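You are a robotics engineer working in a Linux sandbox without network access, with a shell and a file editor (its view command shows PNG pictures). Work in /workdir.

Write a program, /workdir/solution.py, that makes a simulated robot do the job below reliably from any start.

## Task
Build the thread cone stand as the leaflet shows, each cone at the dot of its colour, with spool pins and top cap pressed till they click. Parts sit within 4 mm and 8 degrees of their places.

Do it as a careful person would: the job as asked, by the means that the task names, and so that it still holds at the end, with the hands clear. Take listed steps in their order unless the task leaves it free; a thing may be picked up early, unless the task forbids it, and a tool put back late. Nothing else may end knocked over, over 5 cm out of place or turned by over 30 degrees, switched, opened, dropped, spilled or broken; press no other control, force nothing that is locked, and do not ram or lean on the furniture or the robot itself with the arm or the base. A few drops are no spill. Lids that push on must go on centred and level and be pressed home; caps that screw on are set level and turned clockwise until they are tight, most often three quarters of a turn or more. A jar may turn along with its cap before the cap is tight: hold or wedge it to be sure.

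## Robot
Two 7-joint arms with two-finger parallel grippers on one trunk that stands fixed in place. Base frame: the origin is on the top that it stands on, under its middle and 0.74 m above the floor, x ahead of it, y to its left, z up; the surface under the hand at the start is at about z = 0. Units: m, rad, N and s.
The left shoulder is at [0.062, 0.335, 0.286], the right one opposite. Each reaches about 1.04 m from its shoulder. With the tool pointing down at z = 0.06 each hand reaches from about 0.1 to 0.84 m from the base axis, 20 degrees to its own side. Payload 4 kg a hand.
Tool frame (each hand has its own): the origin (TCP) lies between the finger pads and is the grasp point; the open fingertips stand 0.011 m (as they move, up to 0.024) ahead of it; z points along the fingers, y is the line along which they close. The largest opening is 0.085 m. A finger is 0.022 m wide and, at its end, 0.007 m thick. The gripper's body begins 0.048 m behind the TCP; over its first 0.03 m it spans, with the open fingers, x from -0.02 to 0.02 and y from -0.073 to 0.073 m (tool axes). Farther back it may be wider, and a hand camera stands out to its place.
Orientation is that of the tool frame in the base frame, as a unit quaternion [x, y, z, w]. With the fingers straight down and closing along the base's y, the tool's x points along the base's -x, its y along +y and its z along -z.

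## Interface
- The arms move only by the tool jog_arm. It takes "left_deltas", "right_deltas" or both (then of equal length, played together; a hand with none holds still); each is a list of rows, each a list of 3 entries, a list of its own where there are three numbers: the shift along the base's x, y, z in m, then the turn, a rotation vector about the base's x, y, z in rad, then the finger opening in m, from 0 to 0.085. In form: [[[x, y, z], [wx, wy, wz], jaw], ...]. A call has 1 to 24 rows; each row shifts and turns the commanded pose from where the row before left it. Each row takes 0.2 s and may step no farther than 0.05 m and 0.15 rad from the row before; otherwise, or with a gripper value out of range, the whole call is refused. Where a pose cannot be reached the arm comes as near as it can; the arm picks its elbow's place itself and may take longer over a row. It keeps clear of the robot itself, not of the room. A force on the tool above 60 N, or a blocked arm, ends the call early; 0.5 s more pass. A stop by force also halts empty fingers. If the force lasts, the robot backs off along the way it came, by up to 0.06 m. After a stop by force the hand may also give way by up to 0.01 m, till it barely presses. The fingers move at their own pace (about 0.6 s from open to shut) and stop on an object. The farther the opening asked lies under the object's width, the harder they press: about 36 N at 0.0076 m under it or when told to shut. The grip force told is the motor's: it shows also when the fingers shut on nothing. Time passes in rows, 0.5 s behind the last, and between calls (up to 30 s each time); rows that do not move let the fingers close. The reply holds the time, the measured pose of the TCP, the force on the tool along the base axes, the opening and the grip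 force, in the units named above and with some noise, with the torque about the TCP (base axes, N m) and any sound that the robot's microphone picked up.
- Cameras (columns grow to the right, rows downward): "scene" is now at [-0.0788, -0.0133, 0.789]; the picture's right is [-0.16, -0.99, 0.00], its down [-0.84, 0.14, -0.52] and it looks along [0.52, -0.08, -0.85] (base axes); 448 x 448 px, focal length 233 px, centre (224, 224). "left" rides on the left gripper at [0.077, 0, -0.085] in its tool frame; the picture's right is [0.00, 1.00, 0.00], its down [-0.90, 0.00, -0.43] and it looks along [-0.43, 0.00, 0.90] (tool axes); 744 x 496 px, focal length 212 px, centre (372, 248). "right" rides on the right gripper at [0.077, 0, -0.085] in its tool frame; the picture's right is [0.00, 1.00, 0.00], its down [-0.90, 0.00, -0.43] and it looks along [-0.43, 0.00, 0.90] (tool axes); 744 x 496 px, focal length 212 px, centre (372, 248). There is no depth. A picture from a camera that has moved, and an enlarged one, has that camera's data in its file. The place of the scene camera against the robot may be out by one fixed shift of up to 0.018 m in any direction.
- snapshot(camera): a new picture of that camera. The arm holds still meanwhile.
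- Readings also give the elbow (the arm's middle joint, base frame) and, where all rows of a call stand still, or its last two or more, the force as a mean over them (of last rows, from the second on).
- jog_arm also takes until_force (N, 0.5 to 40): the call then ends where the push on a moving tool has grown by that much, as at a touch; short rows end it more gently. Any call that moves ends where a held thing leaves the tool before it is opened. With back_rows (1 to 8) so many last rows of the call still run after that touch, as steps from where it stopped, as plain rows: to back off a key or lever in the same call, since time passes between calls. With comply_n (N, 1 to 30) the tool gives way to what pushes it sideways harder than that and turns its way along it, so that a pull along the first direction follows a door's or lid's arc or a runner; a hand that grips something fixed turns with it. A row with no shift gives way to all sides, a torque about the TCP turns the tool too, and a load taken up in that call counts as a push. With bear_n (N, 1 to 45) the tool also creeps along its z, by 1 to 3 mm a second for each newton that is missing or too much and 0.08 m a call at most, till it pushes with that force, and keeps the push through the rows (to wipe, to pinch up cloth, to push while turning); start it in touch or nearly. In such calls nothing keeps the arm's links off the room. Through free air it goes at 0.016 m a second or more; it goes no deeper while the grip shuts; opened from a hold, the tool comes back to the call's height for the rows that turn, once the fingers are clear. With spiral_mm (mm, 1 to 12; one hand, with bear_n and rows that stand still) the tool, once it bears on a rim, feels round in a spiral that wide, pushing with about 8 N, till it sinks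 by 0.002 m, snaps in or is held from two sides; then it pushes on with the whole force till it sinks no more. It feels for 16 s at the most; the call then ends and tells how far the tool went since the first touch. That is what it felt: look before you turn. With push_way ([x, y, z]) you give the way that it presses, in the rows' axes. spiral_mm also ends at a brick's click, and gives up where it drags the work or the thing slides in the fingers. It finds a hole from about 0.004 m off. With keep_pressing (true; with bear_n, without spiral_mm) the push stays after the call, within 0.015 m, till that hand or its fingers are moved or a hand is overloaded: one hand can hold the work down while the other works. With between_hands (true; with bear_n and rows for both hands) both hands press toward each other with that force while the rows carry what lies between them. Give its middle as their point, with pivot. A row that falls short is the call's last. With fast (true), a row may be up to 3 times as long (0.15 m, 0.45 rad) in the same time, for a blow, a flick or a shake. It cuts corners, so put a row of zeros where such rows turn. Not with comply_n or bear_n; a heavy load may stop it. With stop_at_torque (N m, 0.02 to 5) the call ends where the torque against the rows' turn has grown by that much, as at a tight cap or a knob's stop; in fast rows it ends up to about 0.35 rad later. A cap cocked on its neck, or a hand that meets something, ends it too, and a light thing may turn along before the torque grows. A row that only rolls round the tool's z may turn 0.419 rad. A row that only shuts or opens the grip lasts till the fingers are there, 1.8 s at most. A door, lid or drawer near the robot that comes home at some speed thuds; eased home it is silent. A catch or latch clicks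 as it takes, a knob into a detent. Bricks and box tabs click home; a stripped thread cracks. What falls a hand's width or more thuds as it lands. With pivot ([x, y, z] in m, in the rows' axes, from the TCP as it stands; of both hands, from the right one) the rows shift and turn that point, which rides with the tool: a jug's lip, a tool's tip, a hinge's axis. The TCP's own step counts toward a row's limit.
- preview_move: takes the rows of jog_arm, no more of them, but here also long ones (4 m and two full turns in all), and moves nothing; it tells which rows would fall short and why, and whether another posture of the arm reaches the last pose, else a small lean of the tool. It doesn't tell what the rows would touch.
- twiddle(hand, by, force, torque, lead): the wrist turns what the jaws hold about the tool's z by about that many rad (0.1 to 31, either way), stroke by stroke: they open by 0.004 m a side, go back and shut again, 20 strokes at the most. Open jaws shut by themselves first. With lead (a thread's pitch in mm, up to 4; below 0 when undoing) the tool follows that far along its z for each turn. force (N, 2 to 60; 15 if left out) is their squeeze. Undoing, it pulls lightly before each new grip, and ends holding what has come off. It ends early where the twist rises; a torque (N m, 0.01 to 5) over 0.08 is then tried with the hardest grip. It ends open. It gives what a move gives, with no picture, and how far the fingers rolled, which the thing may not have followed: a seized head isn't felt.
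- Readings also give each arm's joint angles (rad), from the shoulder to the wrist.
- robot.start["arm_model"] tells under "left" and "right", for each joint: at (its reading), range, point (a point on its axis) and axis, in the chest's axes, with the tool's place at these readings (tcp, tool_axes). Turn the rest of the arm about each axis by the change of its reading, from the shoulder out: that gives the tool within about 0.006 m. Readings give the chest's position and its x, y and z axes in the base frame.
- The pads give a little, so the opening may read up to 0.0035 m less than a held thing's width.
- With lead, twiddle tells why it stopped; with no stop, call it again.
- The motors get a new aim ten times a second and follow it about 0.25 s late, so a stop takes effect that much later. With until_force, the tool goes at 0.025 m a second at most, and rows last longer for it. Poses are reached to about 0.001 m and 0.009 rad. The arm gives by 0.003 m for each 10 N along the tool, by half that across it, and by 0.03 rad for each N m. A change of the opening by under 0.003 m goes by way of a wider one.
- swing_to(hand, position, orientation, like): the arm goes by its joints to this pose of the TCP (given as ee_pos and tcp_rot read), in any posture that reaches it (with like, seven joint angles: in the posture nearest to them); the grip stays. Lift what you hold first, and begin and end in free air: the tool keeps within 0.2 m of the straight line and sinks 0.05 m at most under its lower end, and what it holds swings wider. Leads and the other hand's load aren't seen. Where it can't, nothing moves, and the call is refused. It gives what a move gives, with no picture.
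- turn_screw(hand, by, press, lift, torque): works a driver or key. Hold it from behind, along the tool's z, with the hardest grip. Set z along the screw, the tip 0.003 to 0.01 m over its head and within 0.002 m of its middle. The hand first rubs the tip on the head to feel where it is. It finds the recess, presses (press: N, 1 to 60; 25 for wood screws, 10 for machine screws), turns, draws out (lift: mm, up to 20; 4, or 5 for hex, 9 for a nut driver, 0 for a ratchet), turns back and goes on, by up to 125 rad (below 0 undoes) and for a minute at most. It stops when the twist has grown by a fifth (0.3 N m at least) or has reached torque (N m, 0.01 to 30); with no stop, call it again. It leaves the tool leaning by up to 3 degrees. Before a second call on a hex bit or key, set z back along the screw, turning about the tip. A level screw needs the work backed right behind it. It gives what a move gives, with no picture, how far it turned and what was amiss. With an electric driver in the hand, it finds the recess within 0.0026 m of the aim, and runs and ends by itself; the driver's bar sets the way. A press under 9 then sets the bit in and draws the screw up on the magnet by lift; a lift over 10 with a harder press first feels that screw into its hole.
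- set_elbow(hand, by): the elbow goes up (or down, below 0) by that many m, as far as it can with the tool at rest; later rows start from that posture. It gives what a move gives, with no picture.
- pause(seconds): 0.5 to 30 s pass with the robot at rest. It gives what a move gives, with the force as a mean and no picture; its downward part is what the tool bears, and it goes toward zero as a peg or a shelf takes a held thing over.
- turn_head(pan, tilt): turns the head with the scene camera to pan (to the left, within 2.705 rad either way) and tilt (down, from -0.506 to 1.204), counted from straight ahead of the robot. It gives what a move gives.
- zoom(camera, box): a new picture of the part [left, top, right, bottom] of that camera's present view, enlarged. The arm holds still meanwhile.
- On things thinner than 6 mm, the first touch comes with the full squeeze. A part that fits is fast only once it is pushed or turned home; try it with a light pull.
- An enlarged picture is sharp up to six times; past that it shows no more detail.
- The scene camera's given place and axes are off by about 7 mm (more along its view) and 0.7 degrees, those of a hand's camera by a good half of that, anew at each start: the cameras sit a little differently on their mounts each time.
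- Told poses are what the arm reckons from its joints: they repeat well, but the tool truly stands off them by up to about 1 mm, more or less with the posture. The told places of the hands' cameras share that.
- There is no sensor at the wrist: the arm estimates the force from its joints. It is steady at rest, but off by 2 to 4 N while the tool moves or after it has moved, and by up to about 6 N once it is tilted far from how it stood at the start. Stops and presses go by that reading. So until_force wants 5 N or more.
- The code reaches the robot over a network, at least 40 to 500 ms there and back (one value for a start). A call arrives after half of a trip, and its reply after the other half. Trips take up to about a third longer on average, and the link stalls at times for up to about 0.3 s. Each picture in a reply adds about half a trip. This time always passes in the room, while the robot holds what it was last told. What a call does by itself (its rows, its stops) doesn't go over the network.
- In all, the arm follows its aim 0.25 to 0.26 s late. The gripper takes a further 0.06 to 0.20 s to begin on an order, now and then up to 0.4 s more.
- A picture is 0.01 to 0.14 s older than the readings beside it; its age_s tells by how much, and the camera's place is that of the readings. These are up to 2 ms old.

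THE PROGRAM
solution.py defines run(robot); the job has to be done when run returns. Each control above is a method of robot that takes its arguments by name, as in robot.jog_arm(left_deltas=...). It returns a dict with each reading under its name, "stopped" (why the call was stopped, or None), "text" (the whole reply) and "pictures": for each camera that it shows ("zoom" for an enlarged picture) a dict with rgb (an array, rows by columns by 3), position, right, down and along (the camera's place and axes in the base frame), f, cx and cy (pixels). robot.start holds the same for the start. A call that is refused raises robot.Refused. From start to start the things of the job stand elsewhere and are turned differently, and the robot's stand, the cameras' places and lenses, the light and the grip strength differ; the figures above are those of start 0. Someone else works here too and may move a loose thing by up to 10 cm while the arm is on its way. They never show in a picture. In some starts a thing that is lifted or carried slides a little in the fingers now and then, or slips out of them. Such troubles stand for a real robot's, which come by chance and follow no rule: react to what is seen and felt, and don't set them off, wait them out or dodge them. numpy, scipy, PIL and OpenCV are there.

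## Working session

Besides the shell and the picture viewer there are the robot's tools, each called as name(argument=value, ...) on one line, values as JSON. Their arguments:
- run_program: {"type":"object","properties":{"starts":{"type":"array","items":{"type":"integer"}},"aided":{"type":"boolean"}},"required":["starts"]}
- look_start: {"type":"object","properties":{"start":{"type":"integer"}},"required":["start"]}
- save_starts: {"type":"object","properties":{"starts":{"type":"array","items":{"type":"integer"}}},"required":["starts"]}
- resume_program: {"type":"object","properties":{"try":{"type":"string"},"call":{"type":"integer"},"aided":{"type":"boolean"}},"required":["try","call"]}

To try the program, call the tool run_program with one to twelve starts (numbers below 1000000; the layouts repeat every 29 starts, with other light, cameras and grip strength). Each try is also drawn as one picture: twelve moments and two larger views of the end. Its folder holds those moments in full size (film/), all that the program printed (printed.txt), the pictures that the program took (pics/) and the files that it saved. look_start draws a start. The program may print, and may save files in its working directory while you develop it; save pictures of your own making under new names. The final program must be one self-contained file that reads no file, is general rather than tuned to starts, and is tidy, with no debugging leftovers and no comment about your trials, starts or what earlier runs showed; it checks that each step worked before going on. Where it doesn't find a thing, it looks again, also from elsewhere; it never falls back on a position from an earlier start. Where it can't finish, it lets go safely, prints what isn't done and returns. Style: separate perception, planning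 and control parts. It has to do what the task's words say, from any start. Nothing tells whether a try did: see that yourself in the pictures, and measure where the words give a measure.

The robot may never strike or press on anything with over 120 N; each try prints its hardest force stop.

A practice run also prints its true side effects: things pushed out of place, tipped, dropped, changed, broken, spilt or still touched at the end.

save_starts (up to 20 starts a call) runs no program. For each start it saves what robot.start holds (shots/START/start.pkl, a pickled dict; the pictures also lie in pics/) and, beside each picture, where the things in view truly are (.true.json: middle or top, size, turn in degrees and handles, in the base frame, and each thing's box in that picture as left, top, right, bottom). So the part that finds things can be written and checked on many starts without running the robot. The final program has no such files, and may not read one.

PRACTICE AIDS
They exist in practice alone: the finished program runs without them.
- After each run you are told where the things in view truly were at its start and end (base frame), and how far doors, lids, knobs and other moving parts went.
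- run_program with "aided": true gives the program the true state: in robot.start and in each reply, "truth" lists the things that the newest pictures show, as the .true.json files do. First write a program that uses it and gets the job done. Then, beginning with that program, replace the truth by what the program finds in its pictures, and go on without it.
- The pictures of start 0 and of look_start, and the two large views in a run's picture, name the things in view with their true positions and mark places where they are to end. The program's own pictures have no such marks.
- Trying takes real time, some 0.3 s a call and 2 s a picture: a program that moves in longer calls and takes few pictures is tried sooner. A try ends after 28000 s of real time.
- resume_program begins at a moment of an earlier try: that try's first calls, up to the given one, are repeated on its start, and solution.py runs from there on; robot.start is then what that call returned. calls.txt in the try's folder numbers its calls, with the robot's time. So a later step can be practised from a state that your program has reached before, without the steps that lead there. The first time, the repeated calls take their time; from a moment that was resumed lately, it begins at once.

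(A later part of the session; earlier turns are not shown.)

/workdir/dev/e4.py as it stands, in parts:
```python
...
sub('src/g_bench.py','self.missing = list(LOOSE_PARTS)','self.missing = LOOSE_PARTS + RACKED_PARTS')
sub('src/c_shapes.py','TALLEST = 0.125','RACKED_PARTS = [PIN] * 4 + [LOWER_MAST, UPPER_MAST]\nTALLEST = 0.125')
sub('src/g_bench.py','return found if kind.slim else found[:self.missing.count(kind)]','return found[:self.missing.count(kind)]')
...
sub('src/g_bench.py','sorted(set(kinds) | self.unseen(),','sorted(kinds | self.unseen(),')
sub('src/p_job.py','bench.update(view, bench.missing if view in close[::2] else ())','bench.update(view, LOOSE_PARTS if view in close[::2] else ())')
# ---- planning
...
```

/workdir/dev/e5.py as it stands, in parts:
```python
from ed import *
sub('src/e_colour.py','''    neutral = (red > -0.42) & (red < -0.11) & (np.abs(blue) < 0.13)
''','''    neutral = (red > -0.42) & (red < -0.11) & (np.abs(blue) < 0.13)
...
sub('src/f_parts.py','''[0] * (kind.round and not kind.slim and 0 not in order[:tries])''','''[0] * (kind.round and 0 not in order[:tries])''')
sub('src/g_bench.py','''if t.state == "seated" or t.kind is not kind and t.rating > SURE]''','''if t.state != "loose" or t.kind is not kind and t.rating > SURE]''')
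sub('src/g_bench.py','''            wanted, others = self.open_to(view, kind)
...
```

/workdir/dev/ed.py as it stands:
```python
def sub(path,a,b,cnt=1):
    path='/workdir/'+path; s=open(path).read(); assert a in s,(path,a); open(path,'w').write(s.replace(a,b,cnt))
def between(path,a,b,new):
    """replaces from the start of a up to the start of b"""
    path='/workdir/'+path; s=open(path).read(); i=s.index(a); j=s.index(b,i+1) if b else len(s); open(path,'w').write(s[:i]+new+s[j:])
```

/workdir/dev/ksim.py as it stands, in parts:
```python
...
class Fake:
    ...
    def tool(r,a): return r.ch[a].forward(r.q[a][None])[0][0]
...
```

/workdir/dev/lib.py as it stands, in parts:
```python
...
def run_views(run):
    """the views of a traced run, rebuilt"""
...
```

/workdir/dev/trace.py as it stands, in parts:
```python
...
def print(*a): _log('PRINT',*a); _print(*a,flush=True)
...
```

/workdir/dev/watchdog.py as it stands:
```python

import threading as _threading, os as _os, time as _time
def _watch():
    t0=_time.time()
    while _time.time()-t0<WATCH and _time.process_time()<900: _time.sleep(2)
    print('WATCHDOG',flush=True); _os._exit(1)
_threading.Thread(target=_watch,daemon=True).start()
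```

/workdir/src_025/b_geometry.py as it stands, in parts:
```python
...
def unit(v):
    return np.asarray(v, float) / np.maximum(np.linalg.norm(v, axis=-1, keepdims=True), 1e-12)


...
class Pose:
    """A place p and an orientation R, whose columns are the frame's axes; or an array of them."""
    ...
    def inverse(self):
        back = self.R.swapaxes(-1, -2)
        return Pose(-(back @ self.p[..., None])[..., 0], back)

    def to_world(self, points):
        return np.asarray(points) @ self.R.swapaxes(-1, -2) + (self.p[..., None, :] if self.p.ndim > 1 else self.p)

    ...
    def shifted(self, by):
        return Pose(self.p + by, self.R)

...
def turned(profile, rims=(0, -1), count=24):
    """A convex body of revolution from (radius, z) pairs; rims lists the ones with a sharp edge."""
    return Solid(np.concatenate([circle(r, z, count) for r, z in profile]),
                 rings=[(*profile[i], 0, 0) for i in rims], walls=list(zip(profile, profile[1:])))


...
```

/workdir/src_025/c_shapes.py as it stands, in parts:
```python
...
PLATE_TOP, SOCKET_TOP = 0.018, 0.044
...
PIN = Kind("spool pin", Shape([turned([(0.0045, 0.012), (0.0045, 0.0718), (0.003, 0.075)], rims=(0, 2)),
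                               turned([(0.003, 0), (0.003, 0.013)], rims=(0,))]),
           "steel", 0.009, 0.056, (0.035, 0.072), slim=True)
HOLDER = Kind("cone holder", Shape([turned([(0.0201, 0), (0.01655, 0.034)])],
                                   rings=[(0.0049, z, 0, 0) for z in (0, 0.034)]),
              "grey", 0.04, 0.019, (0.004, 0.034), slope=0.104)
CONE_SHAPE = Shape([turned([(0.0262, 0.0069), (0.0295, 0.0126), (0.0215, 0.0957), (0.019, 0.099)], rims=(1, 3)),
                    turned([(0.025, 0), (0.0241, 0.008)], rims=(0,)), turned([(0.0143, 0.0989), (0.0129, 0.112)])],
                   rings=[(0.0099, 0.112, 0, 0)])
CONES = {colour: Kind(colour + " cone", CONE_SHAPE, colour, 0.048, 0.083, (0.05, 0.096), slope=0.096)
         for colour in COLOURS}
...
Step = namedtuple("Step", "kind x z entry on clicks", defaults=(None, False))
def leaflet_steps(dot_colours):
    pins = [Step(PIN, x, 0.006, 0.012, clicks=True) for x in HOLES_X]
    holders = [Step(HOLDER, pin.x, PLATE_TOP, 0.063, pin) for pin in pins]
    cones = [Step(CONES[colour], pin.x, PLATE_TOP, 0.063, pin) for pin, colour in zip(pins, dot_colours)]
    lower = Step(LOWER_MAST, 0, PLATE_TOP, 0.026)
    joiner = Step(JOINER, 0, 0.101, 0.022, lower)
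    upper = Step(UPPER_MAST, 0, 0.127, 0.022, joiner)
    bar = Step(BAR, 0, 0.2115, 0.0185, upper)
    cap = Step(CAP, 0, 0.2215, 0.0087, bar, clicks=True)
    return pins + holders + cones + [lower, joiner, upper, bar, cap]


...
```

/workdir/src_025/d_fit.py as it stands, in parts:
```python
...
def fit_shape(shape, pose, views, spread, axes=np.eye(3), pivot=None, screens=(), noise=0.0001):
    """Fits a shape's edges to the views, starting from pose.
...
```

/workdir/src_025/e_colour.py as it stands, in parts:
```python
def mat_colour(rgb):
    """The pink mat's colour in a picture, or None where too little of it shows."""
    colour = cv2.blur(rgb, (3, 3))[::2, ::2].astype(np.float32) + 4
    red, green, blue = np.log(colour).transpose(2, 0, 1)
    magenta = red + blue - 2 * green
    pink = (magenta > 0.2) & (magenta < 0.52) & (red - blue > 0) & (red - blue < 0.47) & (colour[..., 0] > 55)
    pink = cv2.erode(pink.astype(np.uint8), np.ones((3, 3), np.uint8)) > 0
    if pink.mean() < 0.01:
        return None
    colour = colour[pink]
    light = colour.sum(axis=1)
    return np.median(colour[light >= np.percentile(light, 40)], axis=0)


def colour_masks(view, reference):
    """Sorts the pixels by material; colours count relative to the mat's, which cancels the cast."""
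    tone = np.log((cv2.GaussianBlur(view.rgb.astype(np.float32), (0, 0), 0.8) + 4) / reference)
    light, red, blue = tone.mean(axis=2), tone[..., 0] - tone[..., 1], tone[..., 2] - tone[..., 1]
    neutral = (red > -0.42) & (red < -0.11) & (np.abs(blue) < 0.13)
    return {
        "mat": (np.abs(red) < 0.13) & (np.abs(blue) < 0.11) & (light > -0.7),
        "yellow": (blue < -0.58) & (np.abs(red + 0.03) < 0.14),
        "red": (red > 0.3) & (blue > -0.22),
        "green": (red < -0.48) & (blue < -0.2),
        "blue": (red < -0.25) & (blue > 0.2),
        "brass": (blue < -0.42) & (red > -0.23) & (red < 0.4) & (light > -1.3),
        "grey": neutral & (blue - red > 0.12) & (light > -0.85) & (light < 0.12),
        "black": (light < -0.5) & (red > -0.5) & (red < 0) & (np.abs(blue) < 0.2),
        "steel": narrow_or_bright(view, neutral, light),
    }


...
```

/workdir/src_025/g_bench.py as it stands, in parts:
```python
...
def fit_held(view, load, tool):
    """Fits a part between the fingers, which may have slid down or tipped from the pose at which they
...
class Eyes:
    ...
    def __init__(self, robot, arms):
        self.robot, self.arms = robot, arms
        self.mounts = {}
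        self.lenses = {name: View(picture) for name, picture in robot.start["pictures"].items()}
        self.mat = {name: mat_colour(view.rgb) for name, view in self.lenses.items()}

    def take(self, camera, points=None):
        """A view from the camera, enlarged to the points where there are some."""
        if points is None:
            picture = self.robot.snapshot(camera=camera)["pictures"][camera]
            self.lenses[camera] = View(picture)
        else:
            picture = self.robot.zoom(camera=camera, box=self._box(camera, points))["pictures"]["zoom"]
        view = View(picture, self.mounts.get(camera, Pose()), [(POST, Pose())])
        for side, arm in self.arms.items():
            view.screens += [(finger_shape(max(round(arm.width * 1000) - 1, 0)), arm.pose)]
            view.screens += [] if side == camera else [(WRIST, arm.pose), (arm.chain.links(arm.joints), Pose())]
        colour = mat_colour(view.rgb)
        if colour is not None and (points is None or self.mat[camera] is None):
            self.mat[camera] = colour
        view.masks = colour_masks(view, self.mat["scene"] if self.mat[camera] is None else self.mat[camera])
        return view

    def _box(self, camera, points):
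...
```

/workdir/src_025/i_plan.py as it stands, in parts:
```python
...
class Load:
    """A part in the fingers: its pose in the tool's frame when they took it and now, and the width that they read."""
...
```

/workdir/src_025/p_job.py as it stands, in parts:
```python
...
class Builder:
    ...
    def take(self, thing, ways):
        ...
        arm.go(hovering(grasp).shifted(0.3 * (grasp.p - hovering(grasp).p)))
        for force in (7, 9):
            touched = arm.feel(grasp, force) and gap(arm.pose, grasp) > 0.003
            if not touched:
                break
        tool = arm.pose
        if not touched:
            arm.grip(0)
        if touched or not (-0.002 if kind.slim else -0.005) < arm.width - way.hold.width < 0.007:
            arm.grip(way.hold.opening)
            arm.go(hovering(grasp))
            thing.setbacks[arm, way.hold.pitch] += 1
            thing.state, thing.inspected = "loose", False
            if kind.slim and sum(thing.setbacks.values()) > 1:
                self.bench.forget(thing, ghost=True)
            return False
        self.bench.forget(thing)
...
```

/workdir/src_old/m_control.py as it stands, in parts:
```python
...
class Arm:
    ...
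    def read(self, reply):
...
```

View /workdir/m2.png

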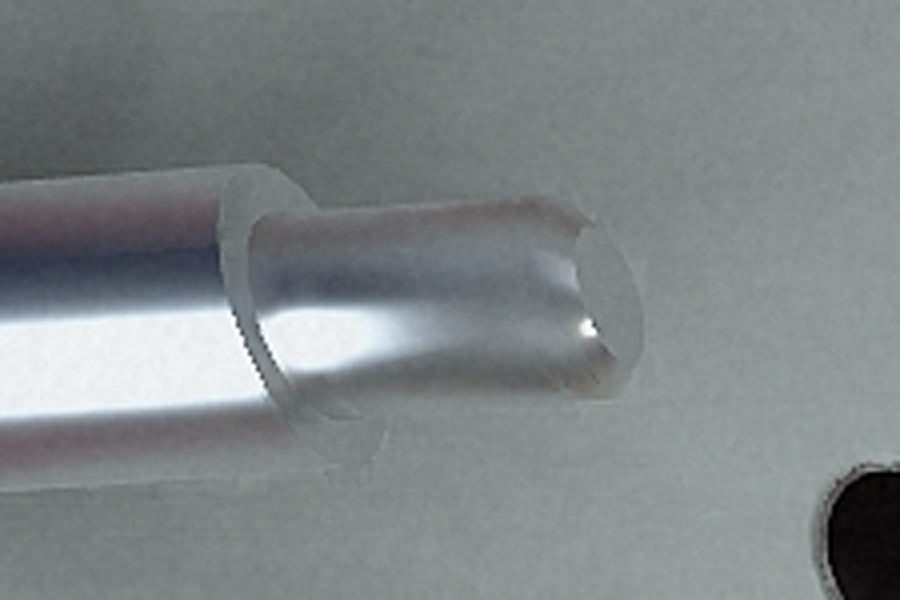

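```bash
cd /workdir/dev; python3 - <<'EOF'
exec(open('ed.py').read())
sub('src/c_shapes.py',"turned([(0.003, 0), (0.003, 0.013)], rims=(0,))]),","turned([(0.0021, 0), (0.003, 0.0014), (0.003, 0.013)], rims=(0, 1))]),")
sub('src/c_shapes.py',"cones = [Step(CONES[colour], pin.x, PLATE_TOP, 0.063, pin) for pin, colour in zip(pins, dot_colours)]",
    "cones = [Step(CONES[colour], holder.x, PLATE_TOP, 0.063, holder) for holder, colour in zip(holders, dot_colours)]")
sub('src/p_job.py',"if touched or not (-0.002 if kind.slim else -0.005) < arm.width - way.hold.width < 0.007:","if touched or not 0.78 * way.hold.width < arm.width < way.hold.width + 0.007:")
between('src/e_colour.py',"def mat_colour(rgb):","def colour_masks",
'''USUAL_MAT_COLOUR = np.array([160.0, 125.0, 130.0])


def mat_colour(rgb, share, otherwise):
    """The pink mat's colour in a picture, if it fills at least that share of it."""
    colour = cv2.blur(rgb, (3, 3))[::2, ::2].astype(np.float32) + 4
    red, green, blue = np.log(colour).transpose(2, 0, 1)
    tint, middle = np.dstack([red + blue - 2 * green, red - blue]), (0.35, 0.19)
    for spread in ((0.18, 0.29), (0.13, 0.2)):
        pink = (np.abs(tint - middle) < spread).all(axis=2) & (colour[..., 0] > 55)
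        pink = cv2.erode(pink.astype(np.uint8), np.ones((3, 3), np.uint8)) > 0
        if pink.mean() < share:
            return otherwise
        middle = np.median(tint[pink], axis=0)
    colour = colour[pink]
    light = colour.sum(axis=1)
    return np.median(colour[light >= np.percentile(light, 40)], axis=0)


''')
sub('src/g_bench.py',"{name: mat_colour(view.rgb) for name, view in self.lenses.items()}","{name: mat_colour(view.rgb, 0.002, USUAL_MAT_COLOUR) for name, view in self.lenses.items()}")
between('src/g_bench.py',"        colour = mat_colour(view.rgb)\n","        return view\n",
'''        if points is None:
            self.mat[camera] = mat_colour(view.rgb, 0.005 if camera == "scene" else 0.01, self.mat[camera])
        view.masks = colour_masks(view, self.mat[camera])
''')
EOF
grep -n "mat_colour" *.py | head; cat > mat.py <<'EOF'
exec(open('/workdir/dev/lib.py').read())
def old(rgb):
    colour = cv2.blur(rgb, (3, 3))[::2, ::2].astype(np.float32) + 4
    red, green, blue = np.log(colour).transpose(2, 0, 1)
    magenta = red + blue - 2 * green
    pink = (magenta > 0.2) & (magenta < 0.52) & (red - blue > 0) & (red - blue < 0.47) & (colour[..., 0] > 55)
    pink = cv2.erode(pink.astype(np.uint8), np.ones((3, 3), np.uint8)) > 0
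    if pink.mean() < 0.005: return None
    colour = colour[pink]; light = colour.sum(axis=1)
    return np.median(colour[light >= np.percentile(light, 40)], axis=0)
n=0
for f in sorted(glob.glob('/workdir/shots/*/pics/000_*.png'))+[f for f in sorted(glob.glob('/workdir/runs/025_*/pics/*.png')) if 'zoom' not in f]:
    rgb=np.array(Image.open(f).convert('RGB')); a,b=old(rgb),mat_colour(rgb,0.005 if 'scene' in f else 0.01,None); n+=1
    if (a is None)!=(b is None) or a is not None and np.abs(a-b).max()>3: print(f[9:],a,b)
print(n)
EOF
timeout 250 python3 mat.py | tail -40
```

```text
cols.py:7:def mat_colour(rgb):
cols.py:16:        v=View(d['pictures'][c]); mc,n=mat_colour(v.rgb); line+=f' {mc.astype(int)}'
cols.py:34:  mc,_=mat_colour(v.rgb)
t1.py:13:        v=View(d['pictures'][c],screens=[hand_screen(0.085,Pose(d[c+'_ee_pos'],DOWN))]); v.masks=colour_masks(v,mat_colour(v.rgb)); r=find_plate(v)
t2.py:8:mc=mat_colour(V[8].rgb)
runs/025_start41/pics/000_right.png [150. 126. 132.] [153. 129. 136.]
runs/025_start41/pics/042_right.png [158. 132. 139.] [164. 138. 145.]
runs/025_start41/pics/048_right.png [150. 126. 132.] [156. 131. 137.]
runs/025_start41/pics/137_right.png [142. 119. 124.] [154. 131. 137.]
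runs/025_start41/pics/165_right.png [140. 117. 121.] [162. 139. 143.]
runs/025_start41/pics/192_right.png [142. 118. 122.] [167. 143. 147.]
runs/025_start41/pics/220_right.png [153. 129. 136.] [162. 139. 146.]
runs/025_start41/pics/224_right.png [140. 118. 124.] [151. 130. 135.]
runs/025_start41/pics/263_right.png [160. 134. 141.] [165. 141. 147.]
runs/025_start41/pics/285_right.png [176. 148. 156.] [180. 153. 161.]
runs/025_start41/pics/289_right.png [171. 144. 151.] [177. 151. 157.]
runs/025_start41/pics/337_right.png [154. 130. 137.] [159. 135. 142.]
runs/025_start41/pics/343_right.png [161. 135. 142.] [177. 152. 159.]
runs/025_start41/pics/360_right.png [149. 124. 131.] [162. 138. 144.]
runs/025_start41/pics/364_right.png [149. 124. 130.] [156. 133. 140.]
runs/025_start41/pics/381_right.png [164. 138. 144.] [170. 145. 150.]
runs/025_start41/pics/387_right.png [156. 131. 135.] [160. 135. 140.]
runs/025_start41/pics/404_right.png [141. 117. 121.] [166. 142. 146.]
runs/025_start41/pics/408_right.png [138. 114. 118.] [173. 149. 153.]
runs/025_start41/pics/428_right.png [154. 128. 133.] [171. 145. 150.]
runs/025_start41/pics/432_right.png [156. 130. 135.] [161. 135. 140.]
runs/025_start41/pics/475_right.png [159. 134. 141.] [163. 138. 144.]
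runs/025_start41/pics/492_right.png [149. 125. 130.] [158. 134. 139.]
runs/025_start41/pics/515_right.png [167. 140. 148.] [170. 144. 151.]
runs/025_start41/pics/520_right.png [150. 126. 131.] [160. 137. 143.]
runs/025_start41/pics/537_right.png [151. 126. 131.] [168. 144. 149.]
runs/025_start41/pics/560_right.png [149. 126. 132.] [167. 143. 149.]
runs/025_start41/pics/564_right.png [159. 133. 139.] [176. 151. 157.]
runs/025_start41/pics/574_right.png [169. 142. 149.] [189. 163. 169.]
runs/025_start41/pics/577_right.png [159. 134. 141.] [176. 151. 157.]
runs/025_start41/pics/581_right.png [163. 137. 144.] [181. 155. 161.]
runs/025_start41/pics/598_right.png [149. 126. 132.] [156. 133. 139.]
runs/025_start41/pics/602_right.png [134. 112. 117.] [140. 119. 123.]
runs/025_start41/pics/620_right.png [165. 139. 145.] [176. 150. 156.]
runs/025_start41/pics/624_right.png None [181. 157. 163.]
runs/025_start47/pics/000_right.png [153. 112. 107.] [156.  115.5 110. ]
runs/025_start47/pics/225_right.png [153. 112. 107.] [158. 118. 113.]
runs/025_start69/pics/348_right.png [167. 126. 126.] [170. 130. 130.]
runs/025_start69/pics/463_left.png [136. 110. 116.] [140.  115.  121.5]
417
```

```bash
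cd /workdir/dev; cat > pinb.py <<'EOF'
exec(open('/workdir/dev/lib.py').read())
import re
D=[];H=[]
for r in sys.argv[1:]:
    g,m,f=run_views(r); out=[]
    for x in f:
        if x[1]=='held' and x[2]=='spool pin':
            n=x[0]; v=g(n); p,R,w,q=v.meta['arms'][v.meta['cam']]; tool=Pose(p,R)
            taken=tool.inverse()@Pose(x[3],x[4]); fit=fit_held(v,Load(PIN,taken,taken,w),tool)
            ac=unit(np.cross(R[:,1],Z)); a,b=(x[5]-x[3])@ac*1000,(fit.pose.p-x[3])@ac*1000
            out.append('%.1f>%.1f(%.2f>%.2f)'%(a,b,x[7],fit.support)); D.append((a,b))
    print(r,*out); out=[]
    held={x[0]:x for x in f if x[1]=='held' and x[2].endswith(' cone')}
    for x in f:
        if x[1]=='sight_in' and x[0] in held:
            v=g(x[0]); pin=Pose(x[3],x[4]); h=held[x[0]]
            pose=pin.shifted(0.012*Z); mouth=pin.p+0.075*Z
            fit=fit_shape(HOLDER.shape,pose,[v],[0.002,0.002,0,0.003,0.003,0.006],pivot=mouth,screens=[(PIN.shape,pin),(CONE_SHAPE,Pose(h[5],h[6]))])
            a=(Pose(x[5],x[6])@pin.inverse()).to_world(mouth)-mouth; b=(fit.pose@pose.inverse()).to_world(mouth)-mouth
            out.append('%.1f(%.2f>%.2f)'%(np.linalg.norm((a-b)[:2])*1000,x[7],fit.support))
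    print('    cones',*out)
print(np.mean(D,0),np.std(D,0))
EOF
timeout 280 python3 pinb.py 025_start41 025_start47 025_start48 025_start45 025_start69 025_start31 024_start0 024_start7 024_start19 024_start11
```

```text
025_start41 0.7>0.2(0.64>0.61) 0.6>0.1(0.75>0.72) 0.4>0.2(0.64>0.64) 0.6>0.4(0.54>0.55)
    cones 0.4(0.76>0.62) 0.3(0.79>0.76) 0.8(0.87>0.60) 0.0(0.87>0.63)
025_start47 0.9>0.5(0.71>0.58) 0.5>-0.1(0.47>0.45) 0.8>0.4(0.74>0.64) 1.4>0.9(0.69>0.66)
    cones 0.5(0.72>0.67) 1.0(0.73>0.72) 0.4(0.71>0.52) 0.3(0.74>0.55)
025_start48 0.6>0.1(0.57>0.54) 0.2>-0.1(0.53>0.52) 0.2>0.1(0.53>0.55) 0.7>0.7(0.84>0.83)
    cones 0.6(0.70>0.66) 4.1(0.00>0.52) 0.0(0.00>0.00) 0.9(0.00>0.61) 0.0(0.00>0.00) 3.9(0.00>0.51) 0.0(0.00>0.00) 3.6(0.00>0.39) 1.6(0.75>0.64) 0.3(0.80>0.43) 0.3(0.82>0.68)
025_start45 0.4>-0.1(0.74>0.54) 0.2>-0.3(0.62>0.57) -0.0>-0.3(0.54>0.52) 0.3>0.2(0.67>0.56)
    cones 0.5(0.74>0.58) 1.1(0.81>0.75) 0.2(0.85>0.60) 0.4(0.81>0.61)
025_start69 -1.2>-1.6(0.66>0.62) -0.3>-0.7(0.63>0.59) 0.7>0.2(0.59>0.58) 0.6>0.1(0.60>0.55)
    cones 0.7(0.86>0.62) 0.3(0.71>0.58) 0.7(0.72>0.63) 0.6(0.74>0.64)
025_start31 0.2>-0.3(0.73>0.64) 0.9>0.5(0.67>0.65) -0.1>-0.5(0.67>0.63) 0.4>-0.1(0.74>0.71)
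    cones 0.4(0.74>0.63) 0.5(0.75>0.57) 1.3(0.76>0.52) 0.9(0.67>0.61)
024_start0 1.2>0.7(0.70>0.67) 0.7>0.3(0.58>0.56) 0.8>0.4(0.70>0.67) -0.2>-0.9(0.75>0.68)
    cones 0.6(0.86>0.70) 0.1(0.91>0.62) 0.3(0.63>0.74) 0.1(0.74>0.78)
024_start7 0.0>-0.4(0.67>0.63) 0.6>0.1(0.74>0.72) 1.8>1.4(0.79>0.75) -0.0>-0.5(0.75>0.72)
    cones 0.4(0.74>0.66) 0.2(0.64>0.67) 0.4(0.80>0.56) 0.4(0.69>0.83)
024_start19 0.3>-0.3(0.68>0.66) 0.1>-0.1(0.63>0.62) 0.3>0.2(0.49>0.52) 0.6>0.6(0.81>0.81)
    cones 0.5(0.70>0.53) 1.2(0.40>0.59) 0.3(0.78>0.44) 0.9(0.73>0.65)
024_start11 -0.2>-0.7(0.81>0.77) 0.6>0.1(0.82>0.80) 0.8>0.3(0.79>0.77) 0.3>-0.1(0.74>0.73)
    cones 0.3(0.73>0.71) 0.2(0.73>0.69) 0.4(0.67>0.65) 0.5(0.68>0.63)
[0.4359 0.0433] [0.4983 0.52  ]
```

```bash
cd /workdir; awk 'length>120 {print FILENAME": "FNR}' src/*.py; wc -l src/*.py; cat dev/build.sh; ls runs | tail -30
```

```text
    20 src/a_head.py
   262 src/b_geometry.py
   159 src/c_shapes.py
   180 src/d_fit.py
   127 src/e_colour.py
   172 src/f_parts.py
   334 src/g_bench.py
   103 src/h_chain.py
   326 src/i_plan.py
   140 src/m_control.py
   545 src/p_job.py
  2368 total
#!/bin/bash
# usage: [WATCH=seconds] build.sh [extra files...]   (with extra files a watchdog is added)
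cd /workdir; cat src/[a-y]_*.py "$@" > solution.py
if [ $# -gt 0 ]; then echo -e "\nWATCH=${WATCH:-3000}" >> solution.py; cat dev/watchdog.py >> solution.py; fi
python3 -c "import ast;ast.parse(open('solution.py').read())"
020_start6
020_start7
020_start8
020_start9
021_start0
021_start11
021_start13
021_start14
021_start17
021_start3
021_start8
021_start9
022_start8
023_start8
024_start0
024_start11
024_start18
024_start19
024_start37
024_start40
024_start7
024_start8
025_start31
025_start41
025_start44
025_start45
025_start46
025_start47
025_start48
025_start69
```

```bash
cd /workdir; cat src/a_head.py src/b_geometry.py src/c_shapes.py
```

```text
"""Builds the thread cone stand of the leaflet.

The file has five parts: geometry (poses, solids, the parts' shapes), perception (pictures to
poses), planning (reach, clearance, choice of grasps), control (the arms) and the job itself.
Lengths are in metres and angles in radians; poses are in the base frame unless named otherwise.
"""
import contextlib
import copy
import functools
import itertools
from collections import Counter, namedtuple
from dataclasses import dataclass, field

import cv2
import numpy as np
from scipy.ndimage import maximum_filter1d
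from scipy.optimize import least_squares
from scipy.spatial import ConvexHull
from scipy.spatial.transform import Rotation

# ======================================================================================
# Geometry
# ======================================================================================

X, Y, Z = np.eye(3)


def unit(v):
    return np.asarray(v, float) / np.maximum(np.linalg.norm(v, axis=-1, keepdims=True), 1e-12)


def rot(rotvec):
    return Rotation.from_rotvec(rotvec).as_matrix()


def rotvec_of(matrix):
    return Rotation.from_matrix(matrix).as_rotvec()


def angle_of(matrix):
    return np.arccos(np.clip((np.trace(matrix, axis1=-2, axis2=-1) - 1) / 2, -1, 1))


def rot_between(a, b):
    """The least rotation that takes the unit vector a to the unit vector b."""
    axis = np.cross(a, b)
    return rot(unit(axis) * np.arctan2(np.linalg.norm(axis), a @ b))


def wrap(angle, period=2 * np.pi):
    return (angle + period / 2) % period - period / 2


def compass(count, span=2 * np.pi):
    return np.arange(count) * span / count


class Pose:
    """A place p and an orientation R, whose columns are the frame's axes; or an array of them."""

    def __init__(self, p=(0, 0, 0), R=np.eye(3)):
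        p, R = np.asarray(p, float), np.asarray(R, float)
        batch = np.broadcast_shapes(p.shape[:-1], R.shape[:-2])
        self.p, self.R = np.broadcast_to(p, batch + (3,)), np.broadcast_to(R, batch + (3, 3))

    def __matmul__(self, other):
        return Pose(self.p + (self.R @ other.p[..., None])[..., 0], self.R @ other.R)

    def __getitem__(self, index):
        return Pose(self.p[index], self.R[index])

    def __iter__(self):
        return (self[i] for i in range(len(self.p)))

    def flat(self):
        return Pose(self.p.reshape(-1, 3), self.R.reshape(-1, 3, 3))

    def inverse(self):
        back = self.R.swapaxes(-1, -2)
        return Pose(-(back @ self.p[..., None])[..., 0], back)

    def to_world(self, points):
        return np.asarray(points) @ self.R.swapaxes(-1, -2) + (self.p[..., None, :] if self.p.ndim > 1 else self.p)

    def to_local(self, points):
        return (np.asarray(points) - self.p) @ self.R

    def shifted(self, by):
        return Pose(self.p + by, self.R)

    def at_height(self, z):
        return self.shifted(np.multiply.outer(z - self.p[..., 2], Z))

    def turned_about(self, point, turn):
        return Pose(point + turn @ (self.p - point), turn @ self.R)

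    @property
    def axis(self):
        return self.R[..., 2]

    @property
    def tilt(self):
        return np.arccos(np.clip(self.R[..., 2, 2], -1, 1))

    @property
    def yaw(self):
        return np.arctan2(self.R[..., 1, 0], self.R[..., 0, 0])


def stack(poses):
    poses = [pose.flat() for pose in poses]
    return Pose(np.concatenate([pose.p for pose in poses]), np.concatenate([pose.R for pose in poses]))


def gap(a, b):
    """How far two poses differ, as a length."""
    return max(np.linalg.norm(a.p - b.p), 0.15 * np.linalg.norm(rotvec_of(a.R @ b.R.T)))


def upright(p, yaw=0.0):
    return Pose(p, rot(np.multiply.outer(yaw, Z)))


def circle(radius, z, count=24, centre=(0, 0)):
    a = compass(count)
    return np.c_[centre[0] + radius * np.cos(a), centre[1] + radius * np.sin(a), np.full(count, z)]


def rectangle(hx, hy, z, centre=(0, 0)):
    return np.array([[centre[0] + sx * hx, centre[1] + sy * hy, z]
                     for sx, sy in ((-1, -1), (1, -1), (1, 1), (-1, 1))])


def level_grid(xs, ys):
    return np.stack(np.meshgrid(xs, ys, 0.0), -1).reshape(-1, 3)


def outline(corners):
    """The sides of a closed polygon, as pairs of end points."""
    return list(zip(corners, np.roll(corners, -1, axis=0)))


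class Solid:
    """A convex body, with the straight edges, rims and cone walls that show in a picture."""

    def __init__(self, corners, lines=(), rings=(), walls=()):
        self.corners = np.asarray(corners, float)
        hull = ConvexHull(self.corners)
        self.planes, self.triangles = np.unique(hull.equations.round(7), axis=0), self.corners[hull.simplices]
        self.lines, self.rings, self.walls = list(lines), list(rings), list(walls)

    def distance(self, points):
        """A lower bound of each point's distance from the body; below 0 inside it."""
        return (points @ self.planes[:, :3].T + self.planes[:, 3]).max(axis=-1)

    def hides(self, points, eye, skin):
        """Whether the body, grown by skin, lies between each point and the eye."""
        start = points @ self.planes[:, :3].T + self.planes[:, 3] - skin
        slope = (eye - points) @ self.planes[:, :3].T
        cross = -start / np.where(np.abs(slope) < 1e-12, 1e-12, slope)
        enter = np.where(slope < 0, cross, 0).max(axis=-1).clip(0)
        leave = np.where(slope >= 0, cross, 1).min(axis=-1).clip(None, 1)
        return enter < leave

    def surface(self, spacing):
        """Points spread over the surface; corners come first."""
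        count = int(np.ptp(self.corners, axis=0).max() / spacing * 1.5) + 1
        shares = np.array([(i, j, count - i - j) for i in range(count + 1) for j in range(count + 1 - i)]) / count
        points = np.r_[self.corners, (shares @ self.triangles).reshape(-1, 3)]
        return points[np.unique(np.rint(points / spacing), axis=0, return_index=True)[1]]


def block(hx, hy, z0, z1, centre=(0, 0)):
    low, high = rectangle(hx, hy, z0, centre), rectangle(hx, hy, z1, centre)
    return Solid(np.r_[low, high], lines=outline(low) + outline(high) + list(zip(low, high)))


def turned(profile, rims=(0, -1), count=24):
    """A convex body of revolution from (radius, z) pairs; rims lists the ones with a sharp edge."""
    return Solid(np.concatenate([circle(r, z, count) for r, z in profile]),
                 rings=[(*profile[i], 0, 0) for i in rims], walls=list(zip(profile, profile[1:])))


def prism(half_x, profile):
    return Solid([(x, y, z) for x in (-half_x, half_x) for y, z in profile])


def rod(a, b, radius):
    """A thick straight piece with rounded ends."""
    ball = np.concatenate([circle(0.7, -0.7, 4), circle(1, 0, 8), circle(0.7, 0.7, 4), [Z, -Z]]) * radius
    return Solid(np.r_[ball + a, ball + b])


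class Shape:
    """A rigid thing: solids and marks (circles and lines on their faces), z up from its foot."""

    def __init__(self, solids, rings=(), lines=()):
        self.solids = solids
        self.rings = [r for s in solids for r in s.rings] + list(rings)
        self.lines = [line for s in solids for line in s.lines] + list(lines)
        self.walls = [w for s in solids for w in s.walls]
        self.corners = np.concatenate([s.corners for s in solids])
        self.height = self.corners[:, 2].max()
        self.middle = Z * self.height / 2
        self.radius = np.linalg.norm(self.corners - self.middle, axis=1).max()

    def surface(self):
        return np.concatenate([s.surface(0.005) for s in self.solids])

    def ends(self):
        """The shape with only those of its edges that run across its axis."""
        shape = copy.copy(self)
        shape.walls, shape.lines = [], [(a, b) for a, b in self.lines if a[2] == b[2]]
        return shape

    def edges(self, eye, spacing):
        """Points along the edges that show from the eye (own frame), and their directions."""
        lines = list(self.lines)
        for (r0, z0), (r1, z1) in self.walls:
            cosine = (r0 + (r1 - r0) * (eye[2] - z0) / (z1 - z0)) / max(np.hypot(*eye[:2]), 1e-9)
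            if abs(cosine) < 1:
                for a in np.arctan2(eye[1], eye[0]) + np.array([-1, 1]) * np.arccos(cosine):
                    out = np.array([np.cos(a), np.sin(a), 0])
                    lines.append((r0 * out + z0 * Z, r1 * out + z1 * Z))
        points, directions = [], []
        for a, b in lines:
            count = int(np.clip(np.linalg.norm(b - a) / spacing, 2, 40))
            points.append(a + np.outer((np.arange(count) + 0.7) / (count + 0.4), b - a))
            directions.append(np.tile(unit(b - a), (count, 1)))
        for r, z, x, y in self.rings:
            ring = circle(r, z, int(np.clip(2 * np.pi * r / spacing, 12, 90)), (x, y))
            points.append(ring)
            directions.append(np.cross(Z, ring - [x, y, z]) / r)
        points, directions = np.concatenate(points), np.concatenate(directions)
        shown = ~self.hides(points, eye, -0.00005)
        return points[shown], directions[shown]

    def hides(self, points, eye, skin):
        return np.any([s.hides(points, eye, skin) for s in self.solids], axis=0)

    def distance(self, points):
        return np.min([s.distance(points) for s in self.solids], axis=0)


class Relief:
    """The height of what stands on each spot of the table; bodies are (shape, pose) pairs."""

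    CORNER, EXTENT = np.array([-0.3, -1.0]), np.array([1.6, 2.0])

    def __init__(self, bodies, margin, floor=0.0):
        self.cell = max(0.0015, margin / 4)
        self.heights = np.full((self.EXTENT / self.cell).astype(int), floor + margin, np.float32)
        for shape, pose in bodies:
            for solid in shape.solids:
                self._raise(solid, pose, margin)

    def _index(self, points):
        return np.rint((points[..., :2] - self.CORNER) / self.cell).astype(int).clip(0, np.add(self.heights.shape, -1))

    def _raise(self, solid, pose, margin):
        corners = pose.to_world(solid.corners)
        low, high = self._index(corners.min(axis=0) - margin), self._index(corners.max(axis=0) + margin) + 1
        x, y = (self.CORNER[i] + self.cell * np.arange(low[i], high[i]) for i in (0, 1))
        normals = solid.planes[:, :3] @ pose.R.T
        rise = np.where(np.abs(normals[:, 2]) < 1e-6, 1e-6, normals[:, 2])
        z = (margin - solid.planes[:, 3] + normals @ pose.p
             - x[:, None, None] * normals[:, 0] - y[:, None] * normals[:, 1]) / rise
        top = np.minimum(z[..., rise > 0].min(axis=-1), corners[:, 2].max() + margin)
        patch = self.heights[low[0]:high[0], low[1]:high[1]]
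        np.maximum(patch, np.where(top > z[..., rise < 0].max(axis=-1), top, 0), out=patch)

    def under(self, points):
        index = self._index(points)
        return self.heights[index[..., 0], index[..., 1]]

    def lack(self, points):
        """How far each set of points must rise to be clear; below 0 where it is."""
        return (self.under(points) - points[..., 2]).max(axis=-1)


COLOURS = ("yellow", "red", "green", "blue")

# The project board, a pink mat with a rack: x runs along the rack, y points to the leaflet.
MAT_TOP = 0.006
MAT_HALF = (0.336, 0.195)
RACK_Y = 0.095
PIN_SLOTS, MAST_SLOTS = (-0.125, -0.075, 0.075, 0.125), (-0.025, 0.025)
PIN_SLOT_FLOOR = 0.013
BOARD = Shape([block(*MAT_HALF, 0, MAT_TOP)]
              + [block(half, 0.018, MAT_TOP - 0.001, 0.0265, (side * x, RACK_Y))
                 for half, x in ((0.02, 0.025), (0.046, 0.097)) for side in (-1, 1)])
LEAFLET = Shape([prism(0.215, [(0.2, 0), (0.352, 0.27), (0.365, 0.27), (0.4, 0)])])

# The table round the board, and the wall that it stands against.
TABLE_LOW, TABLE_HIGH = np.array([-0.7, -0.45]), np.array([0.57, 0.4])
WALL_Y = 0.425
WALL = Shape([block(1.3, 0.2, 0, 1.4, (0, WALL_Y + 0.2))])

# The base plate: its origin is under the mast socket, x runs along the row of holes and y points
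# away from the coloured dots.
PLATE_TOP, SOCKET_TOP = 0.018, 0.044
HOLES_X = (-0.118, -0.048, 0.048, 0.118)
DOTS_Y, DOT_RADIUS = -0.039, 0.006
PLATE = Shape([block(0.155, 0.044, 0, PLATE_TOP, (0, -0.004)), block(0.012, 0.012, PLATE_TOP - 0.001, SOCKET_TOP)],
              rings=[(r, PLATE_TOP, x, y) for x in HOLES_X for r, y in ((0.003, 0), (DOT_RADIUS, DOTS_Y))],
              lines=outline(rectangle(0.0063, 0.0063, SOCKET_TOP)))

BAR_SOLIDS = [block(0.132, 0.008, 0.0001, 0.0099), block(0.012, 0.011, 0, 0.01)]
BAR_EYELETS = [(r, z, x, 0) for x in HOLES_X for r in (0.0027, 0.0056) for z in (0, 0.01)]
BAR_WITH_PEG = Shape(BAR_SOLIDS + [turned([(0.003, 0.009), (0.003, 0.0173), (0.0019, 0.0187)], rims=(2,))],
                     rings=BAR_EYELETS)


@dataclass(eq=False)
class Kind:
    """A sort of part.

    The fingers may hold it between the heights of zone and aim at the height grip, where it is
    width thick. It looks the same in so many turns round its axis, and upside down if two_ended;
    on its side its axis dips by slope. Slim parts come in the rack. The first solid of its shape is
    of the material. Spare grips are (x, width) pairs, off its axis.
    """
    name: str
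    shape: Shape
    material: str
    width: float
    grip: float
    zone: tuple
    turns: int = 24
    two_ended: bool = False
    slope: float = 0.0
    slim: bool = False
    spare_grips: tuple = ()

    @property
    def round(self):
        return self.turns > 4

    def symmetries(self):
        turns = upright(np.zeros(3), compass(self.turns))
        return stack([turns] + [turns @ Pose(Z * self.shape.height, rot(np.pi * Y))] * self.two_ended)


PIN = Kind("spool pin", Shape([turned([(0.0045, 0.012), (0.0045, 0.0718), (0.003, 0.075)], rims=(0, 2)),
                               turned([(0.0021, 0), (0.003, 0.0014), (0.003, 0.013)], rims=(0, 1))]),
           "steel", 0.009, 0.056, (0.035, 0.072), slim=True)
HOLDER = Kind("cone holder", Shape([turned([(0.0201, 0), (0.01655, 0.034)])],
                                   rings=[(0.0049, z, 0, 0) for z in (0, 0.034)]),
              "grey", 0.04, 0.019, (0.004, 0.034), slope=0.104)
CONE_SHAPE = Shape([turned([(0.0262, 0.0069), (0.0295, 0.0126), (0.0215, 0.0957), (0.019, 0.099)], rims=(1, 3)),
                    turned([(0.025, 0), (0.0241, 0.008)], rims=(0,)), turned([(0.0143, 0.0989), (0.0129, 0.112)])],
                   rings=[(0.0099, 0.112, 0, 0)])
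CONES = {colour: Kind(colour + " cone", CONE_SHAPE, colour, 0.048, 0.083, (0.05, 0.096), slope=0.096)
         for colour in COLOURS}
LOWER_MAST = Kind("lower mast", Shape([block(0.0058, 0.0058, 0, 0.105)]),
                  "steel", 0.012, 0.086, (0.06, 0.105), turns=4, two_ended=True, slim=True)
JOINER_MOUTHS = outline(rectangle(0.0064, 0.0064, 0)) + outline(rectangle(0.0064, 0.0064, 0.048))
JOINER = Kind("mast joiner", Shape([block(0.01, 0.01, 0, 0.048)], lines=JOINER_MOUTHS),
              "black", 0.02, 0.034, (0.012, 0.048), turns=4, two_ended=True)
UPPER_MAST = Kind("upper mast", Shape([block(0.0058, 0.0058, 0, 0.0843), block(0.0042, 0.0042, 0.084, 0.0935),
                                       turned([(0.003, 0.093), (0.003, 0.1016), (0.0019, 0.103)], rims=(2,))]),
                  "steel", 0.012, 0.066, (0.04, 0.084), turns=4, slim=True)
BAR = Kind("guide bar", Shape(BAR_SOLIDS, rings=BAR_EYELETS,
                              lines=outline(rectangle(0.0045, 0.0045, 0)) + outline(rectangle(0.0045, 0.0045, 0.01))),
           "black", 0.022, 0.005, (0, 0.01), turns=2, two_ended=True,
           spare_grips=tuple((x, 0.016) for x in (0.035, 0.06, 0.09, 0.12)))
CAP = Kind("top cap", Shape([turned([(0.011, 0), (0.011, 0.016), (0.0092, 0.0182), (0.004, 0.02)], rims=(0, 1))],
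                            rings=[(r, 0, 0, 0) for r in (0.0032, 0.0042)]),
           "brass", 0.022, 0.010, (0.001, 0.016))
LOOSE_PARTS = [HOLDER] * 4 + list(CONES.values()) + [JOINER, BAR, CAP]
RACKED_PARTS = [PIN] * 4 + [LOWER_MAST, UPPER_MAST]
TALLEST = 0.125

# One step of the leaflet: the part's foot ends at (x, 0, z) in the plate's frame, after sliding
# down by entry; on is the step whose part takes it up, or None for the plate itself.
Step = namedtuple("Step", "kind x z entry on clicks", defaults=(None, False))


def leaflet_steps(dot_colours):
    pins = [Step(PIN, x, 0.006, 0.012, clicks=True) for x in HOLES_X]
    holders = [Step(HOLDER, pin.x, PLATE_TOP, 0.063, pin) for pin in pins]
    cones = [Step(CONES[colour], holder.x, PLATE_TOP, 0.063, holder) for holder, colour in zip(holders, dot_colours)]
    lower = Step(LOWER_MAST, 0, PLATE_TOP, 0.026)
    joiner = Step(JOINER, 0, 0.101, 0.022, lower)
    upper = Step(UPPER_MAST, 0, 0.127, 0.022, joiner)
    bar = Step(BAR, 0, 0.2115, 0.0185, upper)
    cap = Step(CAP, 0, 0.2215, 0.0087, bar, clicks=True)
    return pins + holders + cones + [lower, joiner, upper, bar, cap]


# The robot's own head post and arm columns.
POST = Shape([turned([(0.046, 0), (0.046, 0.08)], count=12), block(0.078, 0.028, 0.07, 0.115),
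              rod([0, 0, 0.1], [-0.08, 0, 0.72], 0.025)])
COLUMN_X, COLUMN_Y = 0.062, 0.335
COLUMNS = Shape([Solid(np.concatenate([circle(0.049, z, 16, (COLUMN_X, y)) for z in (0, 0.35)]))
                 for y in (-COLUMN_Y, COLUMN_Y)])


def column_gap(points):
    """How far the points are from the room round the columns, out of which the robot keeps its hands."""
    off_axis = np.hypot(points[..., 0] - COLUMN_X, np.abs(points[..., 1]) - COLUMN_Y)
    return off_axis - np.interp(points[..., 2], (0.02, 0.03), (0.049, 0.057))


# The tool's orientation with the fingers straight down, and a hand camera's pose in the tool frame.
DOWN = np.diag([-1.0, 1.0, -1.0])
CAMERA = Pose([0.077, 0, -0.0843], rot(-0.4452 * Y) @ rot(np.pi / 2 * Z))


def fingertip_reach(opening):
    """How far the fingertips stand ahead of the TCP."""
    return np.sqrt(0.057 ** 2 - (opening / 2 - 0.006) ** 2) - 0.0328


@functools.lru_cache(maxsize=None)
def finger_shape(millimetres):
    """The pads, their links and the palm in the tool frame, at an opening."""
    y, tip = millimetres / 2000, fingertip_reach(millimetres / 1000)
    pad = [(y, tip), (y + 0.0075, tip), (y + 0.014, tip - 0.008), (y + 0.014, tip - 0.0375), (y, tip - 0.0375)]
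    links = [(y, tip - 0.037), (y + 0.016, tip - 0.036), (y + 0.033, tip - 0.046),
             (0.064 + y / 4, -0.09), (0, -0.1), (0, -0.048)]
    return Shape([prism(half, np.multiply(profile, [side, 1]))
                  for half, profile in ((0.011, pad), (0.019, links)) for side in (-1, 1)])


WRIST = Shape([turned([(0.045, -0.3), (0.038, -0.22), (0.038, -0.098)], count=12),
               block(0.03, 0.017, -0.12, -0.082, (0.07, 0)), block(0.014, 0.025, -0.122, -0.082, (-0.043, 0)),
               block(0.024, 0.047, -0.17, -0.136, (0.058, 0))])


@functools.lru_cache(maxsize=None)
def hand_points(*openings):
    """Points on the hand in the tool frame, with the fingers at each of the openings (mm)."""
    fingers = [solid.surface(0.007 if i < 2 else 0.014)
               for opening in openings for i, solid in enumerate(finger_shape(opening).solids)]
    return np.concatenate(fingers + [solid.surface(0.02) for solid in WRIST.solids])
```

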